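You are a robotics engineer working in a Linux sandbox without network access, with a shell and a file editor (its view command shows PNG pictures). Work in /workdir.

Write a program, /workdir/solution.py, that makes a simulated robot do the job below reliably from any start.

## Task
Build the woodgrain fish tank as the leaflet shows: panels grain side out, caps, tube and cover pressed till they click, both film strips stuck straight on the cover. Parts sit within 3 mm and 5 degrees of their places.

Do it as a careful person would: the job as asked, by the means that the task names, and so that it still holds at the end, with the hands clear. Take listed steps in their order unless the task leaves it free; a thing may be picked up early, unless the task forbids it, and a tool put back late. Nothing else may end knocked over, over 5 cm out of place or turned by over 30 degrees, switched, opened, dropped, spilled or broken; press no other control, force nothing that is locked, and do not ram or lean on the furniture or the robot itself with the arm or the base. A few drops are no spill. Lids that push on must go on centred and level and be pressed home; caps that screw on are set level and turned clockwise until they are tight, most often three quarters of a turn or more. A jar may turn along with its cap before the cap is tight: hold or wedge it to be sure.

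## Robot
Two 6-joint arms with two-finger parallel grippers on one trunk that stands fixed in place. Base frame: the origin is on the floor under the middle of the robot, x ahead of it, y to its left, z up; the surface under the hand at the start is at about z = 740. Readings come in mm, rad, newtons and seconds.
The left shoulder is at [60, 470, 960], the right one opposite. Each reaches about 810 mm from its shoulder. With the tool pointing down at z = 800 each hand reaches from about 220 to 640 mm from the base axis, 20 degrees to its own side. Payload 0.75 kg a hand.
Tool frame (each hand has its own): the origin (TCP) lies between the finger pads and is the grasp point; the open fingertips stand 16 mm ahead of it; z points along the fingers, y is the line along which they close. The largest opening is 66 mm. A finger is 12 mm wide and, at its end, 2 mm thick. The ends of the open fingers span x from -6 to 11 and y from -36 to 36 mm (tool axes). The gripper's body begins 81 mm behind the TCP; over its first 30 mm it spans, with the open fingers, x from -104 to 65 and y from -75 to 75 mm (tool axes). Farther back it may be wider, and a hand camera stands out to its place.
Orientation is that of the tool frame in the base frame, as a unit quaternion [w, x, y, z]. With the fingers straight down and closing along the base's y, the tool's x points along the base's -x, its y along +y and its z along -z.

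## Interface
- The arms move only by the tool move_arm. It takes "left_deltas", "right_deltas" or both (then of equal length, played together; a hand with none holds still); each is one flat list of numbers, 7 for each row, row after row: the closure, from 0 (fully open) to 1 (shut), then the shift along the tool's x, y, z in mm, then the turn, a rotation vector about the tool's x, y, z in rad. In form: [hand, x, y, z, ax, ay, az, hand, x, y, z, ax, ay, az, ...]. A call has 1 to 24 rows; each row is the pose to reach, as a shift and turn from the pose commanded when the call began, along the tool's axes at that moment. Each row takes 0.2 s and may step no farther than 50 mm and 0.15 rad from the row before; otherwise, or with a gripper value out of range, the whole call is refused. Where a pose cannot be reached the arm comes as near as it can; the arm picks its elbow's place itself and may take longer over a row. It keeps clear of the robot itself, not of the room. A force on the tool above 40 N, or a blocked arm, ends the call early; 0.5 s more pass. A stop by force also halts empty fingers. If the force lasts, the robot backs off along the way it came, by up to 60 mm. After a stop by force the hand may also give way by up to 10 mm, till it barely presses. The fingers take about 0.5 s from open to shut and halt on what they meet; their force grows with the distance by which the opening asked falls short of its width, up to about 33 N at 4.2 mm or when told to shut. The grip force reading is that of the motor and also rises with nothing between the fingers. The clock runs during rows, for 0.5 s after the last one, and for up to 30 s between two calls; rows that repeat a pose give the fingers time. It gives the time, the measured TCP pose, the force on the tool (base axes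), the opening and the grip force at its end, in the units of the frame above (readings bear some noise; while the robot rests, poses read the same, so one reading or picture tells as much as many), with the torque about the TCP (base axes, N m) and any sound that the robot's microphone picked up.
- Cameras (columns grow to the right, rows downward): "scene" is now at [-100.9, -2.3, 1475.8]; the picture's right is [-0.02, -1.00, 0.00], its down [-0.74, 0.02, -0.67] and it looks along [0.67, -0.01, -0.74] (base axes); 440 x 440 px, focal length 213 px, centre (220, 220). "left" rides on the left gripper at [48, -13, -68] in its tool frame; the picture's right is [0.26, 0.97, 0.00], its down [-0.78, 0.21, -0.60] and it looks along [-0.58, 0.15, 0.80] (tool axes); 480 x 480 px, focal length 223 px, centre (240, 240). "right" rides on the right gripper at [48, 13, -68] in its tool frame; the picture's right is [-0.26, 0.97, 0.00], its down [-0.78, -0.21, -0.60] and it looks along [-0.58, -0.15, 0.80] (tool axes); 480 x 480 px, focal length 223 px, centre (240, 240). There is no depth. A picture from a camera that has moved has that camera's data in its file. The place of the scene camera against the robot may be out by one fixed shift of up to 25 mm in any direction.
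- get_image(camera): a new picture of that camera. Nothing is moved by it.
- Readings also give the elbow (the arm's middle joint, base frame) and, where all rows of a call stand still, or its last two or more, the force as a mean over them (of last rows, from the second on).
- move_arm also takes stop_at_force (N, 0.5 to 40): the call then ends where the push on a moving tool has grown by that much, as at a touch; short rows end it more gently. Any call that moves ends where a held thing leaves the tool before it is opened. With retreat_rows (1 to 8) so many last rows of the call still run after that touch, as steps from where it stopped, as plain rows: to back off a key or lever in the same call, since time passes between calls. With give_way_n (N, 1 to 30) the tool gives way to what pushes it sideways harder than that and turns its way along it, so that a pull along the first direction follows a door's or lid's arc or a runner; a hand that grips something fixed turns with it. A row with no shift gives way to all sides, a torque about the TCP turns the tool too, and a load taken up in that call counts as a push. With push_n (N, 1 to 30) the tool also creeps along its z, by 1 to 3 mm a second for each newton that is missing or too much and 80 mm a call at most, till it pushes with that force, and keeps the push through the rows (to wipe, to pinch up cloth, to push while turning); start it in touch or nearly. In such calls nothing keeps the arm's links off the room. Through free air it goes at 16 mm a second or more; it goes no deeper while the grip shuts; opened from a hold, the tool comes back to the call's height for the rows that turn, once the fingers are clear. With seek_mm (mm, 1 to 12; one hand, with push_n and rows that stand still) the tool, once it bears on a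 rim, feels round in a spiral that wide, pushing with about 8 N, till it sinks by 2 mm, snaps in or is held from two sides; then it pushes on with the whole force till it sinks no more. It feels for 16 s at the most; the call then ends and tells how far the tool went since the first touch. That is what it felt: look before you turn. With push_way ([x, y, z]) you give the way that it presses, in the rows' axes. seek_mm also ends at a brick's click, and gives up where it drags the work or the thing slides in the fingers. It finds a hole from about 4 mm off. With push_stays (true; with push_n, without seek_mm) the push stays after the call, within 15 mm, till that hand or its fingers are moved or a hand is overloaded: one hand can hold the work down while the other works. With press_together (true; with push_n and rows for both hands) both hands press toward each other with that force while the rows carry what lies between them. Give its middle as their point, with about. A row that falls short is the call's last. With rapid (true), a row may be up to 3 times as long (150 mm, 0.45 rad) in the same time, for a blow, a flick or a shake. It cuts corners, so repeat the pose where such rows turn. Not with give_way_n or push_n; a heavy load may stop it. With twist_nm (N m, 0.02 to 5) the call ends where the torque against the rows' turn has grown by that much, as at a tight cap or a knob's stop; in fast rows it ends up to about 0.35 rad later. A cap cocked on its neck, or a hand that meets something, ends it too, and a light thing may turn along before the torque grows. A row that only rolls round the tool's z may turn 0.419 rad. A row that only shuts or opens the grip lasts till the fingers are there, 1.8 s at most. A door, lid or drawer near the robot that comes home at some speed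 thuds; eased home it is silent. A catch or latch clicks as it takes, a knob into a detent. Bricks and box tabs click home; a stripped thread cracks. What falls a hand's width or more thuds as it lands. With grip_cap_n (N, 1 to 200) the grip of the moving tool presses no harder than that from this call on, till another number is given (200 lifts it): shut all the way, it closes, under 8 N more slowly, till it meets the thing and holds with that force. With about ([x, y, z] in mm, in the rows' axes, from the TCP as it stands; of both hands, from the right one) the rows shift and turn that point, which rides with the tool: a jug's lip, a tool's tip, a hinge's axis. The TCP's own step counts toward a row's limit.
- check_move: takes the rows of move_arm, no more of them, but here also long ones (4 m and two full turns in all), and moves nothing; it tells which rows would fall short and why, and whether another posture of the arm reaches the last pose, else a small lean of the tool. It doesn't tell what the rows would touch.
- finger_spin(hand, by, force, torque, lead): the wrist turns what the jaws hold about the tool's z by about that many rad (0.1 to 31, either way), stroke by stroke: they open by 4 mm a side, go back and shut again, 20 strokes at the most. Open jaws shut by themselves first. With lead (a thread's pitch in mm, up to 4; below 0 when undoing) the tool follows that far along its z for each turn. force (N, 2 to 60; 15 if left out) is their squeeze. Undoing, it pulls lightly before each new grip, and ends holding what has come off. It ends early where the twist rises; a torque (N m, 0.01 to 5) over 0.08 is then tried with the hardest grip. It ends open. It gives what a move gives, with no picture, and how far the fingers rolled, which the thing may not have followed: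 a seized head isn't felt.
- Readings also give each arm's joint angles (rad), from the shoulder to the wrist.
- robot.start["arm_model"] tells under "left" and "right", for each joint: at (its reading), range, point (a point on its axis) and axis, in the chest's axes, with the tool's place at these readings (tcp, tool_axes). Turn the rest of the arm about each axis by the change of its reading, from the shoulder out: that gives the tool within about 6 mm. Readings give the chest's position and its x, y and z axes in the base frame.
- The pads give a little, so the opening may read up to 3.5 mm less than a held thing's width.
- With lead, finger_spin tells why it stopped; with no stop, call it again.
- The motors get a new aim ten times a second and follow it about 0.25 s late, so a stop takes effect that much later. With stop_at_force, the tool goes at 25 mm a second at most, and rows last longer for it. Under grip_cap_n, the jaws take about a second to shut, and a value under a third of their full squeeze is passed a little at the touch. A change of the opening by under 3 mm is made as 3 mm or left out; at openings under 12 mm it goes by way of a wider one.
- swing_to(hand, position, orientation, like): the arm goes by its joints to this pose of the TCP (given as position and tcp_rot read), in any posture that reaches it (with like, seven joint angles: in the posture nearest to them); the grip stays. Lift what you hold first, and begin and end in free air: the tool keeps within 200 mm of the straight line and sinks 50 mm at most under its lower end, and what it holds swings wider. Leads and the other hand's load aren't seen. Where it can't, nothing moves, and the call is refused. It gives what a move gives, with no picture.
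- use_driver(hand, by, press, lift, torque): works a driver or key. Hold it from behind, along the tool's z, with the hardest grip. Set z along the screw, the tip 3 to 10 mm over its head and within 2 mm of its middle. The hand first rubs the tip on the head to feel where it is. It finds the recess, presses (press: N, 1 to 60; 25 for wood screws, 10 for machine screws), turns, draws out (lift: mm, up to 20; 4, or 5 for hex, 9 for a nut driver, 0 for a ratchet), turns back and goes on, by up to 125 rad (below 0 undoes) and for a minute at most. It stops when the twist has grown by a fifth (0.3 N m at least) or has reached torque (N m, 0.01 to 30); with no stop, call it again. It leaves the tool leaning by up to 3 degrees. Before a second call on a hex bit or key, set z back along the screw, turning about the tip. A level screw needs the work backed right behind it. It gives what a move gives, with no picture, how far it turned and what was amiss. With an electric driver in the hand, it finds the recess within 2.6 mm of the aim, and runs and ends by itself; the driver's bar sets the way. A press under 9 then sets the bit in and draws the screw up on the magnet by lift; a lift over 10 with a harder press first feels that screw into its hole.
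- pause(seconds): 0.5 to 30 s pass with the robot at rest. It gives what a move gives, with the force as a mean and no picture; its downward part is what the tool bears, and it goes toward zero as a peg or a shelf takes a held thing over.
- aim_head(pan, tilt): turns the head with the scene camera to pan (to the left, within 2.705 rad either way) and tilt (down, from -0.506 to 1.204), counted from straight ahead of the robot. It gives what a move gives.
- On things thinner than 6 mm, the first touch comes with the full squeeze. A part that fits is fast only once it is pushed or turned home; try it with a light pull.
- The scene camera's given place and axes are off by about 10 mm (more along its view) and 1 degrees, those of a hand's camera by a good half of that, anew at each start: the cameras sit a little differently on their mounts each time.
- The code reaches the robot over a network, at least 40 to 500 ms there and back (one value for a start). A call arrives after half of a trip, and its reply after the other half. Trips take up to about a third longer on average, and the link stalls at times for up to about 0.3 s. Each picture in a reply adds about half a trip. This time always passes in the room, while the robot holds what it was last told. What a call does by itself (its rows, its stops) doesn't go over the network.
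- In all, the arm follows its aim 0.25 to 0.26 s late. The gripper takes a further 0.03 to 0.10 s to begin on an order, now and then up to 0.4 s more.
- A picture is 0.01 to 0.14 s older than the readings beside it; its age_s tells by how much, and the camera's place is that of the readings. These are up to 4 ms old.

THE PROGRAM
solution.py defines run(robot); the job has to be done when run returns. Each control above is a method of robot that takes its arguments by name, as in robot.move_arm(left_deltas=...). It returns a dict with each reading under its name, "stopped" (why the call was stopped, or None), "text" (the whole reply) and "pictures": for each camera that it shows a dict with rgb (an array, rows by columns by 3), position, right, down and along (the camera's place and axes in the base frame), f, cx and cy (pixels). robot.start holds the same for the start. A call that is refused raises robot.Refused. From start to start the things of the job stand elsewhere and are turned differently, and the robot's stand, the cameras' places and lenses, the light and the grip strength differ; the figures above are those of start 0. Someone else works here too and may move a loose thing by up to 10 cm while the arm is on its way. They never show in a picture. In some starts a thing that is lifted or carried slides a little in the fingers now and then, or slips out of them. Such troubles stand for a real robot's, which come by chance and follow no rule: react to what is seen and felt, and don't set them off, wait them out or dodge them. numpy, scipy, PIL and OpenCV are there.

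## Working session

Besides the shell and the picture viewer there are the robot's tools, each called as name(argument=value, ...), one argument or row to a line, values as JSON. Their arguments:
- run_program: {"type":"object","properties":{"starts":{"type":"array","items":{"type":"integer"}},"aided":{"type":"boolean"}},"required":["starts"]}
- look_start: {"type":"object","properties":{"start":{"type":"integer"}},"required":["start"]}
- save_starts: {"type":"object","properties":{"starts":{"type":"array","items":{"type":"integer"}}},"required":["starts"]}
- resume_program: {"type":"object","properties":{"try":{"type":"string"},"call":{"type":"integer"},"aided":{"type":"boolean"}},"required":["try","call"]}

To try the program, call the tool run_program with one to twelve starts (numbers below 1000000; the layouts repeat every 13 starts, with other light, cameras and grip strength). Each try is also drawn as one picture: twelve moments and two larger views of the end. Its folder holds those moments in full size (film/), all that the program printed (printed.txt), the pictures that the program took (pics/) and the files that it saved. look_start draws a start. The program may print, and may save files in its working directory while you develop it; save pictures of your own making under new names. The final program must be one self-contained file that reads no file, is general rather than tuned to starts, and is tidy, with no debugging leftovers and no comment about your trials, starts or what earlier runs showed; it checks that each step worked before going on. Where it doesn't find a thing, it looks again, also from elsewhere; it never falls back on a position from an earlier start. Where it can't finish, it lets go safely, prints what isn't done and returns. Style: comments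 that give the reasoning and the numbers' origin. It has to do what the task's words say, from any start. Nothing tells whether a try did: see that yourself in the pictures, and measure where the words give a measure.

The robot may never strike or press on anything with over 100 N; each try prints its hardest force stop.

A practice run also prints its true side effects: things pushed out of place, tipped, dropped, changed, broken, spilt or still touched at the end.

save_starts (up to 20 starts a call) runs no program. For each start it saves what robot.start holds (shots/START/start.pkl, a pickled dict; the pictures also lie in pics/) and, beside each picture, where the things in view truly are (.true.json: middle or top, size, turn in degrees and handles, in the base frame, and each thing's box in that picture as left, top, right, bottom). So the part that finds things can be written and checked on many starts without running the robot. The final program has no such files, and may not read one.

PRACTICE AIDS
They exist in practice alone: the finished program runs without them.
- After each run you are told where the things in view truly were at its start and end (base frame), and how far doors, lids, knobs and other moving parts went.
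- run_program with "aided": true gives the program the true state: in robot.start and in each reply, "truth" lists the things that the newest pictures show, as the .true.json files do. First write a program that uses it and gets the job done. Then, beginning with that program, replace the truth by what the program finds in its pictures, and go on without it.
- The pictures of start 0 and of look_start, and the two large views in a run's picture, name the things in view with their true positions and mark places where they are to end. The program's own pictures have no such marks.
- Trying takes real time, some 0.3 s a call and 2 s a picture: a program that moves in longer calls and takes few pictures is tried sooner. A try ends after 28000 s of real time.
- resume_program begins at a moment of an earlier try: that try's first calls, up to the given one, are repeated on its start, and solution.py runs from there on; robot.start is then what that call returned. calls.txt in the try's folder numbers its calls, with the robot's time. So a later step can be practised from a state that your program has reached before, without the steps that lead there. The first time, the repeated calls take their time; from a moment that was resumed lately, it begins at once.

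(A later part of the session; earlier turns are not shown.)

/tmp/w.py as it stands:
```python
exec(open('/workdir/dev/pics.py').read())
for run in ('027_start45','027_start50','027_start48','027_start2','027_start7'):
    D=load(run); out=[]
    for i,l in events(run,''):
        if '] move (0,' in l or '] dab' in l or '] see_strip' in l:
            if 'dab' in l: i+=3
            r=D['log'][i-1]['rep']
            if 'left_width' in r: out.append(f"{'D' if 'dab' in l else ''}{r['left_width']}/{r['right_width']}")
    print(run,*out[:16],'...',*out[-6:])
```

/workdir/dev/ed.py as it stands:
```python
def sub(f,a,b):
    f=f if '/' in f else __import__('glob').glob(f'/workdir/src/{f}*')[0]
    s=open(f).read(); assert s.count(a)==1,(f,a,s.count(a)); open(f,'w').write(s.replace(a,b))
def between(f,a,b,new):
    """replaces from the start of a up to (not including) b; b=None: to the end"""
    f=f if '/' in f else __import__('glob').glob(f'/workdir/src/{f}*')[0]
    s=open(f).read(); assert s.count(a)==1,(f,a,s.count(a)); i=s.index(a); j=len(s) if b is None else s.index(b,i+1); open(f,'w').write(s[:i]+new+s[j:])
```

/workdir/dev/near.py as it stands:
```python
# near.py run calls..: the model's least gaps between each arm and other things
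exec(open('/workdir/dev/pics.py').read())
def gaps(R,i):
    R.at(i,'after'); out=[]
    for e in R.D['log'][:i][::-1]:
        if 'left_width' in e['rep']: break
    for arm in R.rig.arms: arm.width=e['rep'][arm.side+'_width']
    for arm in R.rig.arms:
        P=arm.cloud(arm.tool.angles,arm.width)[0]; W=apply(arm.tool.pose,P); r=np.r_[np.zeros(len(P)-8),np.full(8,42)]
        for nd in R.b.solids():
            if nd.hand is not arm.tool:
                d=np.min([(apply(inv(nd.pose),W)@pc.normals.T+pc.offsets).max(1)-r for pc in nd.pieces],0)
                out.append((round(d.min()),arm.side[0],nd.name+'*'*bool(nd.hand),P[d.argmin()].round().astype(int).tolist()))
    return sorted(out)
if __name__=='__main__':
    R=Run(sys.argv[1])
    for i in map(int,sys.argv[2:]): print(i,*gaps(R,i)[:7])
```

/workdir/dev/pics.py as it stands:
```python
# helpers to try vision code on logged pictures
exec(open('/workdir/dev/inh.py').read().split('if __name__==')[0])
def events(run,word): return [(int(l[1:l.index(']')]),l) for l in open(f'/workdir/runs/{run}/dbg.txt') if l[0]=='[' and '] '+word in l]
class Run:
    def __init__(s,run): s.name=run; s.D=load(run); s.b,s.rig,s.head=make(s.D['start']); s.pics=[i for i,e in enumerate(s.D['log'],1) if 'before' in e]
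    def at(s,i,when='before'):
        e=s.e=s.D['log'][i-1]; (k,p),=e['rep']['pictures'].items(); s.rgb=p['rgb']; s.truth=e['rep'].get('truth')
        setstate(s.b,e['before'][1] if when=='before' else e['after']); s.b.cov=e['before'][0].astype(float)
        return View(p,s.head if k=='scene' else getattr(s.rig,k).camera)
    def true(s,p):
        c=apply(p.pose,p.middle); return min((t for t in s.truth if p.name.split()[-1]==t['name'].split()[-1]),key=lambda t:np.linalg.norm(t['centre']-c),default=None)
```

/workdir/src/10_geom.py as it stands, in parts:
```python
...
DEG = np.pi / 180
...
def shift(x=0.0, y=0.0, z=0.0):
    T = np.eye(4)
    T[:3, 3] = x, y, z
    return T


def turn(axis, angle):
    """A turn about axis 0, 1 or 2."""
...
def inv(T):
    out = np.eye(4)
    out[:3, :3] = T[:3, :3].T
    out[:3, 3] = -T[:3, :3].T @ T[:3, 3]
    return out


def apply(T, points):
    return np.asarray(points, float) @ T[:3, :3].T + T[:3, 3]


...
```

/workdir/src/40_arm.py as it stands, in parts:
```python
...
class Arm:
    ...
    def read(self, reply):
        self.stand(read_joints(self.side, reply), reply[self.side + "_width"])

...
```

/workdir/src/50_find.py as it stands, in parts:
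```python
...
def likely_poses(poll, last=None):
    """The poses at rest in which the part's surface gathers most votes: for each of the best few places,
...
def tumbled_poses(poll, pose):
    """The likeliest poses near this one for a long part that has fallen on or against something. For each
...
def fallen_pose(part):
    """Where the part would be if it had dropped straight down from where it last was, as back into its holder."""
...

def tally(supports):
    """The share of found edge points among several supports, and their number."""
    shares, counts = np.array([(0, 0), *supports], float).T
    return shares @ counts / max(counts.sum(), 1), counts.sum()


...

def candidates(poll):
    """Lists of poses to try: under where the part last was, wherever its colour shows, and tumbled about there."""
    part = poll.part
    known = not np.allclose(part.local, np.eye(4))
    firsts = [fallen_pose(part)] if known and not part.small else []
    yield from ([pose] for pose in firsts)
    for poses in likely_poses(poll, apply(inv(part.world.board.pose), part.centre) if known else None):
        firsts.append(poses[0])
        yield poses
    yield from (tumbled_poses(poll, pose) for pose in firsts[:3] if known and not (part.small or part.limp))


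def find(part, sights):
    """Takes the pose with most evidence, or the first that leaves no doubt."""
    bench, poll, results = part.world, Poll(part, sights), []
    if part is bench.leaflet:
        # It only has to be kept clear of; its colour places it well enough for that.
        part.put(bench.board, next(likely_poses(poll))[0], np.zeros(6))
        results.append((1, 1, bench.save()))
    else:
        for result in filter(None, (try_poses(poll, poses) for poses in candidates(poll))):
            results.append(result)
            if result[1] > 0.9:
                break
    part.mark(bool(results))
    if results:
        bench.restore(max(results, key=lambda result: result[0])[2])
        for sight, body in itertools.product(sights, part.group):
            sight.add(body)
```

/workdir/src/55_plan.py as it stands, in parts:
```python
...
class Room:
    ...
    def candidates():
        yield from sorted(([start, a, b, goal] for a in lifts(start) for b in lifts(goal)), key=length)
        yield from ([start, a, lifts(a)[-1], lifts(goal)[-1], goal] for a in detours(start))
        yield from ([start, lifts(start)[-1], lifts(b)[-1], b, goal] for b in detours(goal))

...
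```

```bash
cd /workdir; for s in 204 207 209; do echo "--- $s"; sed -n '/===== 14/,$p' runs/054_start$s/dbg.txt | grep -E "=====|SPILT|COVER|TROUBLE|plan_route|clasp|hand_over|set_down|find cover|>>|cover\*|inspect|slide|SLIDE|PEEL|LETGO" | sed 's/the commanded pose is now the measured one//' | cut -c1-190 | uniq | head -52; done
```

```text
--- 204
[401] ===== 14 advance cover clock None
[401] plan_route cover right 0.1 at [ 0.  6. 15.] dir [ 0.  -0.1 -1. ] to [ 380.   80. 1030.] + left 2.0 at [ 7. 94.  4.] dir [0. 0. 1.] to [ 380.   80. 1030.] 9s
[409] clasp True width 55.1 off [ 1.5  0.  -0.7  0.  -0.   0. ] 
[411]   look r 0.95/584 cover* 0.95/193
[411] plan_route cover right 0.0 at [-0.  7. 13.] dir [ 0.  -0.1 -1. ] to [ 380.   80. 1030.] + left 2.0 at [ 7. 94.  4.] dir [0. 0. 1.] to [ 380.   80. 1030.] 4s
[411] hand_over
[415]   look l 0.92/582 plinth 0.44/16 cover* 0.92/25
[419] clasp True width 2.2 off [1.  0.  0.  0.  0.1 0. ] 
[422] plan_route cover left 1.7 at [ 8. 94.  4.] dir [0. 0. 1.] to [562. 284. 780.] 
[422] set_down left
[425]   look l 0.96/245 cover* 0.92/85
[432] SPILT [564.8 275.4 765.6] [([569, 280, 764], 180, -120.0)]
[434] COVER [609.9 297.3 885.6] [ 0. -0.  1.] [([569, 280, 764], 180, -120.0)]
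[446] find cover True [126. 239.  -3.   0.   1. -30.] 46s
[446] TROUBLE no hand can take it there
[446] COVER [568.3 282.2 762.1] [ 0. -0.  1.] [([569, 280, 764], 180, -120.0)]
[457] find cover True [126. 239.  -3.   1.   0. -30.] 76s
[457] TROUBLE no hand can take it there
[457] COVER [568.5 282.2 761.9] [ 0. -0.  1.] [([569, 280, 764], 180, -120.0)]
[468] find cover True [126. 239.  -3.   0.   0. -30.] 101s
[468] TROUBLE no hand can take it there
[468] COVER [568.4 282.1 762.1] [ 0. -0.  1.] [([569, 280, 764], 180, -120.0)]
[479] find cover True [125. 239.  -2.   1.   1. -30.] 75s
[479] plan_route cover left 3.0 at [ 0. 43. 17.] dir [ 0.  -0.3 -1. ] to [496.  45. 882.] 
[481] TROUBLE no room round the cover
[483] COVER [567.5 282.4 762.5] [0. 0. 1.] [([569, 280, 764], 180, -120.0)]
[483] TROUBLE no hand can take it there
[483] COVER [567.5 282.4 762.5] [0. 0. 1.] [([569, 280, 764], 180, -120.0)]
[494] find cover True [125. 239.  -2.   1.   1. -30.] 55s
[494] plan_route cover left 1.8 at [ 0. 37. 15.] dir [ 0.  -0.3 -1. ] to [496.  45. 882.] 
[496] TROUBLE no room round the cover
[498] COVER [566.4 282.6 766.1] [ 0.1 -0.1  1. ] [([569, 280, 764], 180, -120.0)]
[498] plan_route cover left 5.7 at [ 0. 51. 15.] dir [ 0.  -0.1 -1. ] to [496.  45. 883.] 
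[498] TROUBLE no room round the cover
[498] COVER [566.4 282.6 766.1] [ 0.1 -0.1  1. ] [([569, 280, 764], 180, -120.0)]
[498] plan_route cover left 5.8 at [ 0. 43. 17.] dir [ 0.  -0.3 -1. ] to [496.  45. 883.] 
[505] clasp True width 52.4 off [ 0.1  0.  -0.1  0.   0.   0. ] 2s
[507]   look l 0.54/429 cover* 0.08/178 short panel 0.56/9
[507] COVER [569.  282.2 810. ] [ 0.1 -0.1  1. ] [([568, 277, 807], 179, -122.0)]
[507] plan_route cover left 1.8 at [ 0. 42. 17.] dir [ 0.  -0.3 -1. ] to [496.  45. 882.] 
[509]   look l 0.78/206 cover* 0.21/43
[511]   look r 0.94/335 cover* 0.79/42
[513]   look l 0.80/239 cover* 0.03/35
[514]   look r 0.93/326 cover* 0.75/36
[516]   look r 0.90/320 cover* 0.74/39
[525]   >> stopped in row 10 (left hand): the held thing left the tool;  | 
[528]   look r 0.91/341 finger* 0.50/8 cover* 0.75/32
[530]   look l 0.86/207 cover* 0.19/27
[531]   look r 0.83/321 cover* 0.04/45
[531] TROUBLE the cover has slipped out
[536] COVER [502.5  42.4 936.5] [-0.  0.  1.] [([636, 54, 757], 154, -87.0)]
[547] find cover False [ 60.  -1. 171.  -0.  -2.   1.] 44s
--- 207
[409] ===== 14 advance cover clock None
[409] plan_route cover right 0.1 at [ 0. -5. 15.] dir [ 0.  0. -1.] to [ 380.   80. 1030.] + left 2.0 at [ -3. -94.   4.] dir [0. 0. 1.] to [ 380.   80. 1030.] 10s
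[418] clasp True width 55.1 off [-0.9  0.  -0.9  0.  -0.   0. ] 
[420]   look r 1.00/332 cover* 1.00/176
[420] plan_route cover right 0.0 at [-0. -4. 14.] dir [ 0.  0. -1.] to [ 380.   80. 1030.] + left 2.0 at [ -3. -94.   4.] dir [0. 0. 1.] to [ 380.   80. 1030.] 4s
[420] hand_over
[424]   look l 0.94/474 cover* 1.00/19
[427] clasp True width 2.0 off [ 0.5  0.  -0.5  0.   0.1  0. ] 
[430] plan_route cover  
[430] plan_route cover left 2.7 at [ -3. -94.   5.] dir [-0.  0.  1.] to [614. 242. 780.] 
[430] set_down left
[433]   look l 0.95/102 cover* 0.93/73
[439] SPILT [617.1 248.4 764.8] [([612, 244, 764], 180, -150.0)]
[441] COVER [600.6 229.2 884.9] [0. 0. 1.] [([612, 244, 764], 180, -150.0)]
[453] find cover True [117. 245.  -0.  -2.  -3. -61.] 69s
[453] TROUBLE no hand can take it there
[453] COVER [609.9 247.8 765.3] [-0.   0.1  1. ] [([612, 244, 764], 180, -150.0)]
[464] find cover True [118. 244.  -1.  -0.  -1. -60.] 71s
[464] plan_route cover  
[464] plan_route cover left 4.7 at [ 0. 45. 18.] dir [ 0.   0.5 -0.9] to [573. 362. 750.] + left 4.2 at [ 0. 54. 10.] dir [ 0.  -0.8 -0.6] to [551. -36. 882.] 9s
[471]   >> stopped in row 3 (left hand): the held thing left the tool;  | 
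[472] clasp False width 65.7 off [145.2 264.9  23.8 -38.6 145.8  12.1] 3s
[473] TROUBLE missed the cover
[475] COVER [599.6 244.2 771. ] [ 0. -0.  1.] [([614, 239, 764], 180, -157.0)]
[475] plan_route cover  
[475] plan_route cover left 0.6 at [ 0. -7. 15.] dir [ 0.   0.3 -1. ] to [573. 362. 750.] + left 4.2 at [ 0. 54. 10.] dir [ 0.  -0.8 -0.6] to [551. -36. 883.] 8s
[482] clasp True width 53.6 off [ 1.4  0.  -2.9  0.   0.1  0. ] 
[484]   look l 0.90/438 cover* 0.86/219
[484] COVER [611.4 248.  795.3] [ 0. -0.  1.] [([609, 243, 792], 178, -157.0)]
[484] plan_route cover  
[484] plan_route cover left 0.2 at [ 1. -6. 15.] dir [-0.   0.3 -1. ] to [573. 362. 750.] + left 4.2 at [ 0. 54. 10.] dir [ 0.  -0.8 -0.6] to [551. -36. 882.] 8s
[484] set_down left
[486]   look l 0.92/492 cover* 0.87/220
[492] COVER [573.3 357.9 765.2] [ 0. -0.  1.] [([577, 356, 764], 180, -90.0)]
[492] plan_route cover left 4.2 at [ 0. 54. 10.] dir [ 0.  -0.8 -0.6] to [551. -36. 882.] 
[498] clasp True width 53.3 off [1.3 0.  0.3 0.  0.3 0. ] 
[500]   look l 0.66/342 finger* 0.57/76 cover* 0.53/175
[500] COVER [573.6 357.6 807.3] [ 0. -0.  1.] [([574, 356, 807], 180, -89.0)]
[500] plan_route cover left 3.9 at [ 0. 56.  9.] dir [-0.  -0.8 -0.6] to [551. -36. 882.] 
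[502]   look l 0.80/321 finger* 0.58/19 cover* 0.76/128
[504]   look r 0.93/521 finger* 0.29/21 cover* 0.65/43
[506]   look l 0.80/275 finger* 0.64/14 hood 0.69/42 cover* 0.79/121
[507]   look r 0.95/509 finger* 0.54/13 cover* 0.66/38
[509]   look r 0.96/500 cover* 0.67/39
[521]   look r 0.84/518 cover* 0.10/68
[523]   look l 0.13/242 finger* 0.20/10 finger* 0.10/20 board 0.00/63 cover* 0.00/111 film strip 0.25/8
[524]   look r 0.94/483 cover* 0.38/32
[524] TROUBLE the cover has slipped out
[528] COVER [551.9 -34.7 924.2] [0. 0. 1.] [([562, -32, 918], 180, -84.0)]
[539] find cover True [  54.  -26.  179. -154.   -8.  -85.] 92s
[539] inspect cover right
[547] find cover True [ 66. -32. 150.  -0.  12.   6.] 54s
--- 209
[436] ===== 14 advance cover clock None
[436] plan_route cover right 0.1 at [ 0. -5. 15.] dir [ 0.  0. -1.] to [ 380.   80. 1030.] + left 2.0 at [ -3. -94.   4.] dir [0. 0. 1.] to [ 380.   80. 1030.] 30s
[445] clasp True width 55.1 off [-0.2  0.  -1.3  0.  -0.3  0. ] 
[447]   look r 1.00/304 cover* 1.00/156
[447] plan_route cover right 0.0 at [-0. -5. 13.] dir [ 0.  0. -1.] to [ 380.   80. 1030.] + left 2.0 at [ -3. -94.   4.] dir [0. 0. 1.] to [ 380.   80. 1030.] 5s
[447] hand_over
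[451]   look l 0.83/574 plinth 0.59/61 cover* 1.00/20 short panel 0.69/116 cap 0.46/13
[454] clasp True width 2.1 off [0.8 0.  0.6 0.  0.1 0. ] 
[457] plan_route cover  
[457] plan_route cover left 1.8 at [ -3. -94.   4.] dir [-0.  0.  1.] to [573. 325. 781.] 
[457] set_down left
[460]   look l 0.99/223 cover* 0.99/80
[467] SPILT [575.9 326.6 765.3] [([571, 326, 764], 180, 60.0)]
[469] COVER [573.  324.6 885.3] [ 0. -0.  1.] [([571, 326, 764], 180, 60.0)]
[481] find cover True [ 80. 281.   0.   1.   3. -30.] 98s
[481] TROUBLE no hand can take it there
[481] COVER [574.4 326.  765.4] [ 0. -0.  1.] [([571, 326, 764], 180, 60.0)]
[492] find cover True [ 87. 277.  -1.   1.   0. 150.] 71s
[492] plan_route cover left 1.4 at [ 0. 16. 18.] dir [ 0.  -0.6 -0.8] to [551.  25. 883.] 
[500] clasp False width 65.9 off [ 77.7 263.1  19.6 -73.4 125.2  21.2] 3s
[501] TROUBLE missed the cover
[503] COVER [579.5 322.3 766.6] [-0.  0.  1.] [([568, 331, 764], 180, 60.0)]
[503] plan_route cover left 1.4 at [ 0.  9. 12.] dir [ 0.  -0.6 -0.8] to [551.  25. 883.] 
[511] clasp True width 52.8 off [ 0.6  0.  -1.1  0.  -0.1  0. ] 
[513]   look l 0.90/315 board 0.64/14 cover* 0.91/179
[513] COVER [575.  328.8 818.8] [-0.1  0.   1. ] [([568, 331, 807], 180, 60.0)]
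[513] plan_route cover  
[513] plan_route cover  10s
[513] plan_route cover  
[513] plan_route cover  10s
[513] plan_route cover  7s
[513] plan_route cover  
[513] plan_route cover left 0.2 at [3. 8. 5.] dir [-0.  -0.6 -0.8] to [533. 405. 758.] 
[513] set_down left
[517]   look l 0.94/354 cover* 0.95/175
[522] COVER [537.7 407.5 765.7] [-0. -0.  1.] [([537, 411, 764], 180, -59.0)]
[522] plan_route cover left 0.8 at [ 0. 24. 11.] dir [ 0.  -0.7 -0.7] to [551.  25. 883.] 
[527] clasp True width 53.3 off [ 1.   0.  -1.   0.  -0.1  0. ] 
[529]   look l 0.43/364 finger* 0.47/88 cover* 0.16/174
[529] COVER [537.  407.7 808.7] [ 0. -0.  1.] [([534, 410, 807], 180, -59.0)]
[529] plan_route cover left 2.0 at [-0. 24. 10.] dir [ 0.  -0.7 -0.7] to [551.  25. 883.] 
[531]   look l 0.81/306 hood 0.63/57 cover* 0.66/99
[534]   look r 0.91/387 finger* 0.00/9 cover* 0.75/32
[536]   look l 0.85/309 cover* 0.74/89
[537]   look r 0.94/405 cover* 0.88/48
[539]   look r 0.90/376 hood 0.63/54 cover* 0.76/46
[551]   look r 0.94/395 cover* 0.77/52
[553]   look l 0.73/220 finger* 0.00/13 board 0.64/50 cover* 0.98/56 film strip 0.05/19
[554]   look r 0.89/434 cover* 0.70/40
[554] TROUBLE the cover has slipped out
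[559] COVER [551.5  22.1 930. ] [-0.  0.  1.] [([525, 21, 901], 170, -87.0)]
[570] find cover True [ 29. -25. 166.  -5. 170.   1.] 22s
```

```bash
cd /workdir; sed -n '/^\[570\]/,$p' runs/054_start209/dbg.txt | grep -E "=====|SPILT|COVER|TROUBLE|plan_route|clasp|hand_over|set_down|find |>>|cover\*|inspect|slide|SLIDE|PEEL|LETGO|SEATED" | sed 's/the commanded pose is now the measured one//' | cut -c1-180 | uniq | head -50; cat dev/refind.py dev/replay.py; sed -n 38,60p src/50_find.py
```

```text
[570] find cover True [ 29. -25. 166.  -5. 170.   1.] 22s
[570] inspect cover left
[578] find cover True [ 29. -24. 167.  -4. 170.   0.] 
[578] COVER [526.9  20.8 902.5] [ 0.2  0.  -1. ] [([525, 21, 901], 170, -87.0)]
[578] plan_route cover  
[578] plan_route cover left 2.1 at [ 4. 94.  4.] dir [-0.3  0.   1. ] to [ 380.   80. 1030.] + right 0.0 at [ 0.  5. 15.] dir [ 0.  0. -1.] to [380. -80. 950.] 14s
[583] clasp True width 2.0 off [-0.2  0.  -0.4  0.   0.2  0. ] 
[585]   look l 0.89/360 finger* 0.67/30 cover* 0.98/49 cap 0.11/9
[585] COVER [508.3  19.3 939.2] [ 0.2  0.  -1. ] [([506, 20, 938], 169, -86.0)]
[585] plan_route cover  
[585] plan_route cover left 1.1 at [ 4. 94.  5.] dir [-0.3 -0.   1. ] to [ 380.   80. 1030.] + right 0.0 at [ 0.  5. 15.] dir [ 0.  0. -1.] to [380. -80. 950.] 10s
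[585] hand_over
[590]   look r 0.95/182 cover* 0.00/0
[593] clasp True width 55.1 off [ 0.5  0.  -0.2  0.   0.2  0. ] 
[596] COVER [ 381.2   65.1 1028.8] [ 0. -1.  0.] [([378, 65, 1028], 90, -180.0)]
[596] plan_route cover  
[596] plan_route cover right 0.0 at [ 0.  5. 15.] dir [ 0.  0. -1.] to [ 377. -116.  751.] + left 3.4 at [ 0. 32. 18.] dir [ 0.  -0.7 -0.7] to [552.  24. 883.] 3s
[596] set_down right
[599]   look r 0.93/325 cover* 0.95/85
[604] COVER [ 377.3 -115.1  766.2] [-0.  0.  1.] [([375, -113, 764], 0, -30.0)]
[604] plan_route cover left 4.4 at [ 0. 16. 18.] dir [ 0.  -0.6 -0.8] to [553.  25. 883.] 
[611] clasp True width 55.1 off [ 0.4  0.  -1.7  0.   0.2  0. ] 
[613]   look l 0.96/165 cover* 0.99/67
[613] COVER [ 374.2 -113.   806.4] [-0. -0.  1.] [([373, -113, 804], 0, -29.0)]
[613] plan_route cover left 1.8 at [-0. 15. 17.] dir [-0.  -0.6 -0.8] to [553.  25. 883.] 
[616]   look l 1.00/107 cover* 1.00/4
[619]   look r 0.94/488 finger* 0.38/16 cover* 1.00/57
[621]   look l 0.33/6 cover* 1.00/1
[622]   look r 0.95/475 finger* 0.50/16 cover* 1.00/56
[624]   look r 0.98/444 finger* 0.64/14 cover* 1.00/49
[625]   >> None | heard: snap
[628]   look r 0.98/447 finger* 0.60/15 cover* 1.00/47
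[633] SEATED [ 0.2 -0.3 -0.1 -0.2 -0.   0.4]
[633] COVER [553.   24.9 897.8] [-0. -0.  1.] [([550, 25, 896], 0, -86.0)]
[633] ===== 15 lay_film  clock None
[636] PEEL [-28.1   0.5  24.1  -0.1   0.1  -0.1] [([357, 45, 772], 0, -90.0), ([412, 45, 772], 0, -90.0)]
[655] LETGO right
[676] ===== 16 press_film  clock 1599.5
[707] ===== 17 lay_film  clock None
[708] PEEL [27.5  1.5 24.1 -0.1 -0.1 -0.2] [([561, 25, 912], 0, -86.0), ([412, 45, 772], 0, -90.0)]
[727] LETGO right
[750] ===== 18 press_film  clock 1756.1
[782] ===== 19 retire  clock None
[782] ===== 20 retire  clock None
# refind.py run first last name [v]: repeats a search on the logged pictures first..last
exec(open('/workdir/dev/w.py').read())
def gather_sights(R,a,z):
    b=R.b; kept=[]
    for i in [p for p in R.pics if a<=p<=z]:
        v=R.at(i,'after')
        if i==max(p for p in R.pics if p<=z): R.at(i); b.fit(v,b.bodies())
        for arm in R.rig.arms:
            w=next((e['rep'][arm.side+'_width'] for e in R.D['log'][:i][::-1] if 'left_width' in e['rep']),66)
            for limb,fr in zip(arm.limbs,arm.limb_frames(arm.tool.joints,w)): limb.local=fr
        s=Sight(b,v); s.rgb=R.rgb; kept.append((s,s.view.camera.local))
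    for s,l in kept: s.view.camera.put(b.board,l,[1,1,1,.1,.1,.1])
    for s,l in kept: s.predict(b)
    return [s for s,_ in kept]
def setup(run,a,z,name):
    R=Run(run); b=R.b
    if a>1:
        old=gather_sights(R,1,events(run,'find hood')[0][0])
        for p in b.parts:
            if not p.found: find(p,old)
        b.complete_sights=old
    sights=gather_sights(R,a,z)
    return R,sights,next(p for p in b.parts if name in p.name and not p.found)
if __name__=='__main__':
    run,a,z,name=sys.argv[1],int(sys.argv[2]),int(sys.argv[3]),sys.argv[4]
    R,sights,part=setup(run,a,z,name); b=R.b
    _tp=try_poses;_t=tally;Q=[]
    def tally(s): r=_t(s); Q.append(r); return r
    def try_poses(P,poses):
        Q.clear(); t=time.time(); r=_tp(P,poses); part=P.part; pts=apply(poses[0],P.points)
        print(len(poses),r and (round(float(r[0]),1),round(float(r[1]),2)),apply(poses[0],part.middle).round(),f'votes {np.mean(P.count(P.votes,pts)):.2f} - {np.mean(P.count(P.clutter,pts)):.2f}',' '.join(f'{a[0]:.2f},{c[0]:.2f}/{c[1]:.0f}' for a,c in sorted(zip(Q[::2],Q[1::2]),key=lambda x:-x[0][0])[:3]),f'{time.time()-t:.0f}s'); return r
    if len(sys.argv)>5:
        P=Poll(part,sights); row=[]
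        for s,v in P.votes.items():
            im=cv2.resize(s.rgb[...,::-1],v.shape[::-1]).astype(float); im[v>0]=im[v>0]*.3+[180,0,180]; im[v==0]=im[v==0]*.6+[100,50,0]; row.append(cv2.resize(im.clip(0,255).astype(np.uint8),(240,240)))
        cv2.imwrite(f'/tmp/row_{run[-3:]}.png',np.hstack(row[:5]))
    t=time.time(); find(part,sights); tr=[t for t in R.truth or [] if name.split()[-1] in t['name']]
    B=np.array([t['centre'] for e in R.D['log'] for t in e['rep'].get('truth') or [] if 'stand' in t['name']][0])-[-68,280,9]
    print(run[-3:],part.found,apply(part.local,part.middle).round(),'x',part.local[:3,0],'y',part.local[:3,1],'true',[((t['centre']-B).astype(int).tolist(),t['tilt']) for t in tr if t['tilt']>6 or len(tr)==1],f'{time.time()-t:.0f}s')
exec(open('/workdir/dev/lib.py').read())
class Stub: pass
def make(start):
    b=Bench(); r=Stub(); r.start=start; rig=Rig(r,b); head=Node(b,'scene',None,campose(start['pictures']['scene'])); head.doubt([15,15,20,1,1,1]); return b,rig,head
def truepose(t):
    n=t['name'].split()[-1]; z=t['centre'][2] if n in('tube','strip') else t['foot_top_z'][0]
    P=shift(*t['centre'][:2],z)@turn(2,(t['yaw']+90)*DEG)
    if n=='hood' and t['tilt']: P=shift(*t['centre'])@turn(2,(t['yaw']+90)*DEG)@shift(z=-15.5)
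    return P
def alltruth(D):
    T={}
    for tr in [D['start']['truth']]+[l['rep'].get('truth') or [] for l in D['log']]:
        for t in tr: T[(t['name'],round(t['centre'][0]/8),round(t['centre'][1]/8)) if 'cap' in t['name'] else t['name']]=t
    return list(T.values())
def pictures(D,rig,head):
    for i,l in enumerate(D['log']):
        if 'left_position' in l['rep']: rig.take(l['rep'])
        if l['name']=='get_image':
            (k,p),=l['rep']['pictures'].items(); arm=None if k=='scene' else getattr(rig,k)
            yield i+1,arm,View(p,arm.camera if arm else head),p
def s6(T): return untwist(T)*[1,1,1,1/DEG,1/DEG,1/DEG]
np.set_printoptions(precision=1, suppress=True, linewidth=200)

    STEP = 2

    def __init__(self, bench, view):
        self.view = copy.copy(view)
        self.view.camera = next(bench.viewpoints)
        self.view.camera.put(view.camera, np.eye(4), np.zeros(6))
        self.view.camera.hand_to(bench.board)
        self.view.hands = [(piece, inv(view.camera.pose) @ body.pose)
                           for body in bench.solids() if body.hand for piece in body.pieces]
        self.grid = np.stack(np.meshgrid(*[np.arange(0.0, view.size, self.STEP)] * 2), -1)
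        self.predict(bench)
        tones = tone(view.colours(self.grid))
        plain = np.isfinite(self.depth) & np.isin(self.colour, [COLOUR["board"], COLOUR["table"]])
        self.tones = tones - np.median((tones - TONES[self.colour])[plain], 0)

    def predict(self, bench):
        self.eye = self.view.camera.local  # copied, as the filter gives that viewpoint to a later sight
        self.depth, self.colour = np.full(self.grid.shape[:2], np.inf), np.zeros(self.grid.shape[:2], int)
        self.draw(self.view.hands)
        for body in bench.solids():
            if not body.hand:
                self.add(body)
```

```bash
cd /workdir; cat > /tmp/e5.py <<'EOF'
exec(open('/workdir/dev/ed.py').read())
sub('50','''def tally(supports):''','''def on_any_face(cover, pose):
    """The poses near this one in which the cover lies on its rim, its top, its slope or its back, either end ahead."""
    for roll, end in itertools.product((0, 180, -135, 90), (0, 180)):
        rolled = pose @ shift(*cover.middle) @ turn(2, end * DEG) @ turn(1, roll * DEG) @ shift(*-cover.middle)
        yield shift(z=apply(pose, cover.skin)[:, 2].min() - apply(rolled, cover.skin)[:, 2].min()) @ rolled


def tally(supports):''')
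between('50','def candidates(poll):','def find(part, sights):','''def candidates(poll):
    """Lists of poses to try: under where the part last was, wherever its colour shows, and tumbled about there."""
    def with_lookalikes(poses):
        """The cover is black all over, and has nearly the same outline on any face."""
        return [*on_any_face(part, poses[0]), *poses[1:]] if known and part is part.world.cover else poses

    part = poll.part
    known = not np.allclose(part.local, np.eye(4))
    firsts = [fallen_pose(part)] if known and not part.small else []
    yield from (with_lookalikes([pose]) for pose in firsts)
    for poses in likely_poses(poll, apply(inv(part.world.board.pose), part.centre) if known else None):
        firsts.append(poses[0])
        yield with_lookalikes(poses)
    yield from (tumbled_poses(poll, pose) for pose in firsts[:3] if known and not (part.small or part.limp))


''')
EOF
python3 /tmp/e5.py; cat dev/w.py | head -30; for f in runs/0[345]*/dbg.txt; do [ -f ${f%dbg.txt}log.pkl ] && awk -v f=${f%/dbg.txt} '/search|inspect cover/{s=$1} /find cover/{n++; if(n>1 && n<4 && $1!~/\[[0-9][0-9]\]/) print f, s, $0}' $f; done | cut -c6-120 | head -50
```

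```text
# a dry worker in the state after a logged picture
exec(open('/workdir/dev/near.py').read().split("if __name__")[0])
def worker(run,i,now=None):
    R=Run(run); R.at(max(p for p in R.pics if p<=i),'after'); h=Worker.__new__(Worker); h.bench,h.rig,h.head,h.R=R.b,R.rig,R.head,R
    h.lenses={a:View(R.D['start']['pictures'][a.side],a.camera) for a in R.rig.arms}
    e=next(e for e in R.D['log'][:now or i][::-1] if 'left_width' in e['rep'])
    for a in R.rig.arms:
        a.read(e['rep']); a.aim=a.tool.joints
        for p in R.b.parts:
            if p.parent is a.tool: a.held=p; a.grasp=min(p.grasps,key=lambda g:np.abs(g.pose-inv(p.local)).sum())
    for p in R.b.parts: p.seated=p is not R.b.plinth and p.rides_on(R.b.plinth)
    return h
def why(h,arm,q,opening=None):
    P,M=arm.cloud(q,opening or arm.width); W=apply(arm.pose_at(q),P); out=[]
    for nd in h.bench.solids():
        if nd.hand is not arm.tool:
            f=lambda W:np.min([(apply(inv(nd.pose),W)@pc.normals.T+pc.offsets).max(1) for pc in nd.pieces],0)
            d=f(W)-M; out.append((round(d.min(),1),nd.name,P[d.argmin()].round().astype(int).tolist()))
            if arm.held: out.append((round(f(apply(arm.pose_at(q)@arm.held.local,arm.held.skin)).min(),1),nd.name,'held'))
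    return [(float(a),b,c) for a,b,c in sorted(out,key=lambda o:o[0])[:3]]
037_start113 [394] [405] find cover True [ -31. -301.   -0.    0.   -0.   -1.] 3s
038_start118 [511] [522] find cover True [  46. -271.   -1.    0.   -1.   13.] 6s
038_start120 [478] [489] find cover True [ -41. -289.   -0.    0.    0.   -0.] 5s
040_start139 [433] [444] find cover True [ -26. -301.    1.    1.   -3.   -1.] 
047_start191 [401] [412] find cover True [  37. -287.   -0.    0.   -0.  -13.] 2s
054_start204 [434] [446] find cover True [126. 239.  -3.   0.   1. -30.] 46s
054_start204 [446] [457] find cover True [126. 239.  -3.   1.   0. -30.] 76s
054_start207 [441] [453] find cover True [117. 245.  -0.  -2.  -3. -61.] 69s
054_start207 [453] [464] find cover True [118. 244.  -1.  -0.  -1. -60.] 71s
054_start209 [469] [481] find cover True [ 80. 281.   0.   1.   3. -30.] 98s
054_start209 [481] [492] find cover True [ 87. 277.  -1.   1.   0. 150.] 71s
054_start213 [459] [471] find cover True [ 77. 363.  -0.   0.   2.  60.] 6s
054_start213 [524] [535] find cover True [-13.  -2.  -2.  -3.   0.  -1.] 7s
054_start214 [462] [474] find cover True [ 34. 361.  -4.   0.   2.   1.] 
054_start214 [474] [485] find cover True [ 30. 361.   1.   0.   9.   1.] 
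054_start218 [429] [440] find cover True [  55. -274.    0.   -0.    0.   13.] 76s
054_start218 [481] [493] find cover True [ -10.    3.   -0.    0.    0. -180.] 8s
```

```bash
cd /workdir; cat > /tmp/rf.sh <<'EOF'
cd /workdir
for c in "$@"; do set -- $(echo $c | tr , ' '); echo "== $c"; timeout 280 python3 dev/refind.py $1 $2 $3 cover 2>&1 | tail -5 | cut -c1-170; done
EOF
chmod +x /tmp/rf.sh
(/tmp/rf.sh 054_start213,460,471 054_start214,463,474 054_start204,435,446 054_start207,442,453 054_start209,470,481 > /tmp/c1.txt 2>&1 &) ; /tmp/rf.sh 037_start113,395,405 038_start118,512,522 038_start120,479,489 040_start139,434,444 047_start191,402,412 054_start218,430,440 > /tmp/c2.txt; sleep 45; cat /tmp/c1.txt /tmp/c2.txt
```

```text
== 054_start213,460,471
8 (2.1, 1.0) [ 76. 377.  15.] votes 0.94 - 0.10 0.89,1.00/36 0.74,0.98/41 0.58,0.70/44 1s
213 True [ 80. 369.  12.] x [-0.5 -0.9  0. ] y [-0.9  0.5 -0. ] true [([80, 361, 15], 180)] 2s
== 054_start214,463,474
8 (3.3, 1.0) [ 52. 359.  14.] votes 1.28 - 0.04 0.92,1.00/80 0.86,0.89/65 0.81,0.95/84 2s
214 True [ 35. 362.  10.] x [-1.  -0.   0.1] y [-0.  1.  0.] true [([32, 361, 16], 166)] 2s
== 054_start204,435,446
12 None [167. 271.  15.] votes 1.55 - 0.53 0.35,0.49/169 0.34,0.46/172 0.24,0.35/199 3s
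12 None [130. 240.  24.] votes 2.42 - 0.12 0.50,0.64/197 0.48,0.64/185 0.43,0.61/206 3s
12 None [126. 241.  20.] votes 2.36 - 0.09 0.51,0.61/217 0.49,0.64/184 0.41,0.52/198 3s
12 None [126. 241.  21.] votes 2.37 - 0.09 0.51,0.61/218 0.49,0.62/185 0.44,0.60/206 3s
204 True [126. 239.  12.] x [ 0.9 -0.5 -0. ] y [0.5 0.9 0. ] true [([123, 236, 15], 180)] 56s
== 054_start207,442,453
8 (2.6, 0.93) [107. 227.  14.] votes 1.51 - 0.13 0.75,0.93/162 0.57,0.80/153 0.54,0.75/150 2s
207 True [117. 244.  13.] x [-0.5  0.9  0. ] y [0.9 0.5 0. ] true [([117, 244, 15], 180)] 2s
== 054_start209,470,481
9 (3.1, 0.78) [ 84. 278.  15.] votes 1.68 - 0.02 0.70,0.78/147 0.70,0.78/148 0.70,0.77/145 2s
9 (3.2, 0.78) [ 84. 278.  15.] votes 1.68 - 0.02 0.71,0.78/147 0.71,0.77/145 0.71,0.78/147 2s
12 (1.1, 0.85) [ 83. 280.  28.] votes 1.89 - 0.02 0.56,0.85/138 0.53,0.74/132 0.52,0.60/114 3s
12 (3.1, 0.9) [ 85. 282.  28.] votes 1.87 - 0.01 0.81,0.90/145 0.65,0.80/138 0.58,0.82/127 2s
209 True [ 87. 277.  16.] x [-0.9  0.5  0. ] y [-0.5 -0.9  0. ] true [([81, 280, 15], 180)] 35s
== 037_start113,395,405
8 (7.4, 1.0) [ -27. -302.   15.] votes 2.18 - 0.08 0.99,1.00/189 0.75,0.88/192 0.75,0.92/178 2s
113 True [ -31. -301.   15.] x [ 1. -0.  0.] y [0. 1. 0.] true [([-35, -301, 15], 0)] 2s
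== 038_start118,512,522
8 None [  57. -208.  157.] votes -1.16 - 0.18 0.32,0.38/146 0.17,0.19/151 0.16,0.17/143 3s
9 (6.9, 1.0) [  50. -273.   15.] votes 2.55 - 0.11 1.00,1.00/158 1.00,1.00/144 0.91,0.91/145 2s
118 True [  46. -272.   14.] x [1.  0.2 0. ] y [-0.2  1.   0. ] true [([50, -271, 15], 0)] 6s
== 038_start120,479,489
8 None [   4. -232.   17.] votes -0.64 - 0.00 0.02,0.06/217 0.01,0.04/211 0.00,0.02/221 2s
9 (7.8, 0.97) [ -36. -289.   15.] votes 2.46 - 0.10 0.95,0.97/244 0.95,0.98/243 0.64,0.70/185 2s
120 True [ -41. -289.   15.] x [ 1. -0. -0.] y [0. 1. 0.] true [([-41, -288, 15], 0)] 6s
== 040_start139,434,444
8 (5.9, 0.93) [  -6. -298.   24.] votes 0.98 - 0.03 0.89,0.93/181 0.76,0.89/183 0.61,0.68/197 2s
139 True [ -27. -301.   16.] x [ 1.  -0.   0.1] y [0. 1. 0.] true [([-30, -301, 15], 0)] 2s
== 047_start191,402,412
8 None [  24. -259.   26.] votes 1.55 - 0.06 0.66,0.67/222 0.31,0.55/203 0.26,0.27/223 2s
9 (7.4, 1.0) [  44. -289.   15.] votes 2.75 - 0.04 1.00,1.00/182 1.00,1.00/216 0.74,0.77/215 2s
191 True [  38. -287.   14.] x [ 1.  -0.2  0. ] y [ 0.2  1.  -0. ] true [([34, -288, 15], 0)] 6s
== 054_start218,430,440
9 None [  44. -213.   15.] votes 1.55 - 0.02 0.58,0.60/133 0.51,0.61/127 0.50,0.61/198 2s
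12 None [  30. -257.   45.] votes 1.70 - 0.05 0.56,0.69/237 0.37,0.46/234 0.31,0.49/241 3s
12 None [  58. -275.   19.] votes 2.78 - 0.03 0.62,0.71/228 0.59,0.65/225 0.56,0.68/228 3s
12 None [  57. -276.   20.] votes 2.79 - 0.04 0.60,0.65/224 0.57,0.69/229 0.56,0.72/234 3s
218 True [  54. -275.   15.] x [ 1.   0.2 -0. ] y [-0.2  1.  -0. ] true [([54, -274, 15], 180)] 49s
```

```bash
cd /workdir; cat dev/ov.py | head -30; grep -n "look" runs/054_start218/dbg.txt | sed -n '/\[43[0-9]\]\|\[44[0-5]\]/p' | cut -c1-120;  grep -n "look" runs/054_start204/dbg.txt | sed -n '/\[43[5-9]\]\|\[44[0-6]\]/p' | cut -c1-120; sed -n '/^class Piece/,/^def box/p' src/20_shapes.py; sed -n '/def marks/,/def support/p' src/30_vision.py
```

```text
# ov.py run cols size call[:name[:half]][-] ...   pictures with the fitted edges ('-' at the end: without)
exec(open('/workdir/dev/replay.py').read())
def setstate(b,snap):
    N=[n for n in b.nodes if len(snap)==len(b.nodes) or n is not b.platform]
    for n,(par,loc,q,found) in zip(N,snap):
        n.parent=None if par is None else N[par]; n.local=loc; n.found=found
        if q is not None: n.joints=q; n.weights=n.basis(q)
if __name__=="__main__":
  os.system("rm -f /workdir/v/a.png")
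  D=load(sys.argv[1]); b,rig,head=make(D['start']); ims=[]; size=int(sys.argv[3])
  for a in sys.argv[4:]:
    plain=a.endswith('-'); i,*z=a.rstrip('-').split(':'); e=D['log'][int(i)-1]; (k,p),=e['rep']['pictures'].items()
    v=View(p,head if k=='scene' else getattr(rig,k).camera); setstate(b,e['after'] if 'after' in e else next(l['after'] for l in D['log'][int(i)::-1] if 'after' in l))
    B=[f for a_ in rig.arms for f in a_.fingers]+b.bodies(); crop=None; w=v.size
    if z:
        w=2*int(z[-1])
        if len(z)==3: u=[int(z[0]),int(z[1])]
        else:
            X=getattr(rig,z[0]).tool.pose[:3,3] if z[0] in SIDE else [apply(q.pose,q.middle) for q in b.parts if (q.hand if z[0]=='held' else z[0] in q.name)][0]
            u=v.pixels(apply(inv(v.camera.pose),X)); u=u if k=='scene' else v.size-1-u
        crop=(*u,w)
    ims.append(overlay(b,v,p['rgb'],[] if plain else B,size/w,crop,flip=k!='scene',text=f'{i} {k[0]}')[:size,:size])
  sheet(ims,int(sys.argv[2]))
355:[430]   look s 0.91/179 hood 0.67/9 long panel 0.12/8
356:[432]   look l 0.95/596
357:[434]   look l 0.90/624 short panel 0.67/93
358:[437]   look r 0.98/646 long panel 0.50/8 cap 0.62/8
359:[439]   look r 0.99/553
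363:[442]   look r 0.90/766 long panel 0.48/21
345:[435]   look s 0.90/166
346:[438]   look l 0.84/591 short panel 0.32/60 film strip 0.64/11 cap 0.62/8
347:[440]   look l 0.93/667
348:[443]   look r 0.97/641 cap 0.62/8
349:[445]   look r 0.98/549
class Piece:
    """A convex solid. `paint` names its colour, or does so for a face's normal. The light comes from
    above, so that may be a pair: the colour of a face while it looks up, and a darker one otherwise."""

    def __init__(self, points, paint, creases=False, edges=True, glass=False):
        hull = ConvexHull(np.asarray(points, float))
        planes, face = np.unique(hull.equations.round(4) + 0.0, axis=0, return_inverse=True)
        self.points, self.triangles = hull.points[hull.vertices], hull.points[hull.simplices]
        self.normals, self.offsets = planes[:, :3], planes[:, 3]
        self.colours = np.array([[COLOUR[name] for name in np.broadcast_to(paint(n) if callable(paint) else paint, 2)]
                                 for n in self.normals])
        self.creases, self.glass = creases, glass
        found = [(*np.delete(hull.simplices[i], k), face[i], face[j])
                 for i, others in enumerate(hull.neighbors) for k, j in enumerate(others)
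                 if edges and not glass and i < j and face[i] != face[j]]
        found = np.array(found, int).reshape(-1, 4)
        self.ends, self.faces = hull.points[found[:, :2]], found[:, 2:]


def box(xs, ys, zs, paint, bevel=0.0, **options):
    def marks(self, view, bodies, spacing=4.0):
        return Marks(view, bodies, [body for body in self.solids() if view.hands is None or not body.hand], spacing)

    def search(self, marks, moved):
        """The change of the states that lays most edges on suitable steps of tone.

        A cloud of guesses from the filter's own spread is drawn ever tighter round
        the best ones, on scores that are blurred ever less."""
        H = marks.slopes()
        values, vectors = np.linalg.eigh(self.cov)
        root = vectors * np.sqrt(np.maximum(values, 0))
        squares, ways = np.linalg.eigh(root.T @ (H.T @ H) @ root)
        count = int(np.clip((squares > len(H)).sum(), 1, 8))
        S, ways = np.sqrt(np.abs(squares[::-1][:count])), root @ ways[:, ::-1][:, :count]
        spread = S / np.sqrt(len(H))
        if np.linalg.norm(spread) < 1.2:
            return 0 * moved
        U = H @ ways / S
        # The few edges that lie across the many count for more: they alone fix that direction.
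        weights = marks.trust * (U ** 2).sum(1) ** 0.7
        reach = int(np.clip(4 * np.linalg.norm(spread), 8, 60))
        quality, rows, before = marks.matches(reach)[1], np.arange(len(H)), (H @ moved) @ U / S
        guesses = self.random.normal(size=(1500, count)) * np.linspace(0, 1.3, 1500)[:, None]
        for blur in np.geomspace(max(spread[0] / 2.5, 1.5), 1.0, 7):
            ramp = np.arange(-int(2.5 * blur), int(2.5 * blur) + 1)
            scores = ndimage.grey_dilation(np.log(quality + 1e-4), structure=-0.5 * (ramp[None] / blur) ** 2)
            scores = np.pad(np.exp(scores), ((0, 0), (1, 1)))
            at = np.clip(np.rint(guesses @ (U * S).T).astype(int) + reach + 1, 0, 2 * reach + 2)
            total = scores[rows, at] @ weights / weights.sum() - 0.003 * ((guesses + before) ** 2).sum(1)
            best = guesses[np.argsort(-total)[:30]]
            jitter = self.random.normal(size=(600, count)) * np.minimum(blur / spread / np.sqrt(count), 0.6)
            guesses = np.vstack([best, np.tile(best, (20, 1)) + jitter])
        return ways @ best[0]

    def fit(self, view, bodies):
        """Updates the filter from the edges of these bodies. Gives each one's support:
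        the share of its expected edge points that the picture shows, and their number."""
        moved = np.zeros(len(self.cov))
        identity = np.eye(len(moved))
        information = 0 * identity
        # After a large step the marks lie beside other stretches of their edges, so the search is repeated.
        for _ in range(3):
            marks = self.marks(view, bodies, 6.0)
            if len(marks.owner) < 6:
                break
            change = self.search(marks, moved)
            small = np.abs(marks.slopes() @ change).max() < 5
            self.nudge(change)
            moved = moved + change
            if small:
                break
        for widths in ((3.0, 2.5, 2.0, 1.5), (1.5, 1.2, 1.0, 0.8), (0.8, 0.7)):
            marks = self.marks(view, bodies)
            if not len(marks.owner):
                break
            H = marks.slopes()
            place, quality = marks.matches(int(3 * widths[0]) + 1)
            change = 0 * moved
            for width in widths:
                miss = place - (H @ change)[:, None]
                pull = quality * np.exp(-0.5 * (miss / width) ** 2)
                total = pull.sum(1)
                # Errors along an edge go together, so a point counts as if it were
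                # 1.2 pixels off, not the 0.2 that its own noise would give.
                weight = marks.trust * total / (total + 0.2) / max(1.2, width) ** 2
                target = (pull * place).sum(1) / (total + 1e-9) + H @ moved
                information = H.T @ (H * weight[:, None])
                change = np.linalg.solve(identity + self.cov @ information, self.cov @ (H.T @ (weight * target))) - moved
            self.nudge(change)
            moved = moved + change
        cov = np.linalg.solve(identity + self.cov @ information, self.cov)
        self.cov = (cov + cov.T) / 2
        return self.support(view, bodies)

    def support(self, view, bodies, within=1.2):
```

```bash
cd /workdir && ls && ls src dev exp bak | head -100 && wc -l src/*.py && cat dev/mk.sh
```

```text
bak
dev
exp
pics
runs
shots
solution.py
src
start0
t.py
t2.py
tr.py
v
bak:
10.tgz
12.tgz
13.tgz
14.tgz
15.tgz
16.tgz
17.tgz
18.tgz
19.tgz
20.tgz
21.tgz
22.tgz
23.tgz
24.tgz
25.tgz
final_039.py
final_051.py

dev:
along.py
along2.py
alongv.py
an.py
ba10.pkl
ba2.pkl
ba3.pkl
base0.py
base1.py
bundle.py
c.py
cal.py
cal10.pkl
cal2.pkl
cal3.pkl
cap.py
cap2.py
capw.py
capyaw.py
capz.py
case.txt
ck.py
creep.py
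d.sh
dabf.py
dry.py
ed.py
ends.py
ew.py
ew2.py
faces.py
fake.py
fingers.py
first.py
fm.sh
fmap.py
fs.py
fw.py
glare.py
glare2.py
hh.py
hid.py
hs.py
inh.py
jl.py
lag.py
layouts.py
lib.py
lm.py
log.py
ls.py
mem.py
mk.sh
mont.py
moved.py
near.py
ortho.py
ov.py
parts_D.py
ph.py
pics.py
pm.py
pr.py
pv.py
rd.py
rect.py
refind.py
rel.py
replay.py
resume.txt
rp.py
rs.sh
rv.py
seat.py
selfgap.py
setd.py
sf.py
slide.py
slides.py
slips.py
   157 src/10_geom.py
    72 src/20_shapes.py
   140 src/25_parts.py
   384 src/30_vision.py
   228 src/40_arm.py
   223 src/45_bench.py
   259 src/50_find.py
   266 src/55_plan.py
   186 src/60_skills.py
   176 src/65_handle.py
   335 src/70_build.py
   290 src/75_film.py
    43 src/80_job.py
  2759 total
#!/bin/bash
# mk.sh [experiment file]: development build; mk.sh final: the finished program
cd /workdir
if [ "$1" = final ]; then cat src/*.py > solution.py; else cat src/*.py dev/log.py "$@" > solution.py; echo 'run=spied(run)' >> solution.py; fi
python3 -c "compile(open('solution.py').read(),'solution.py','exec')" && wc -l solution.py
```

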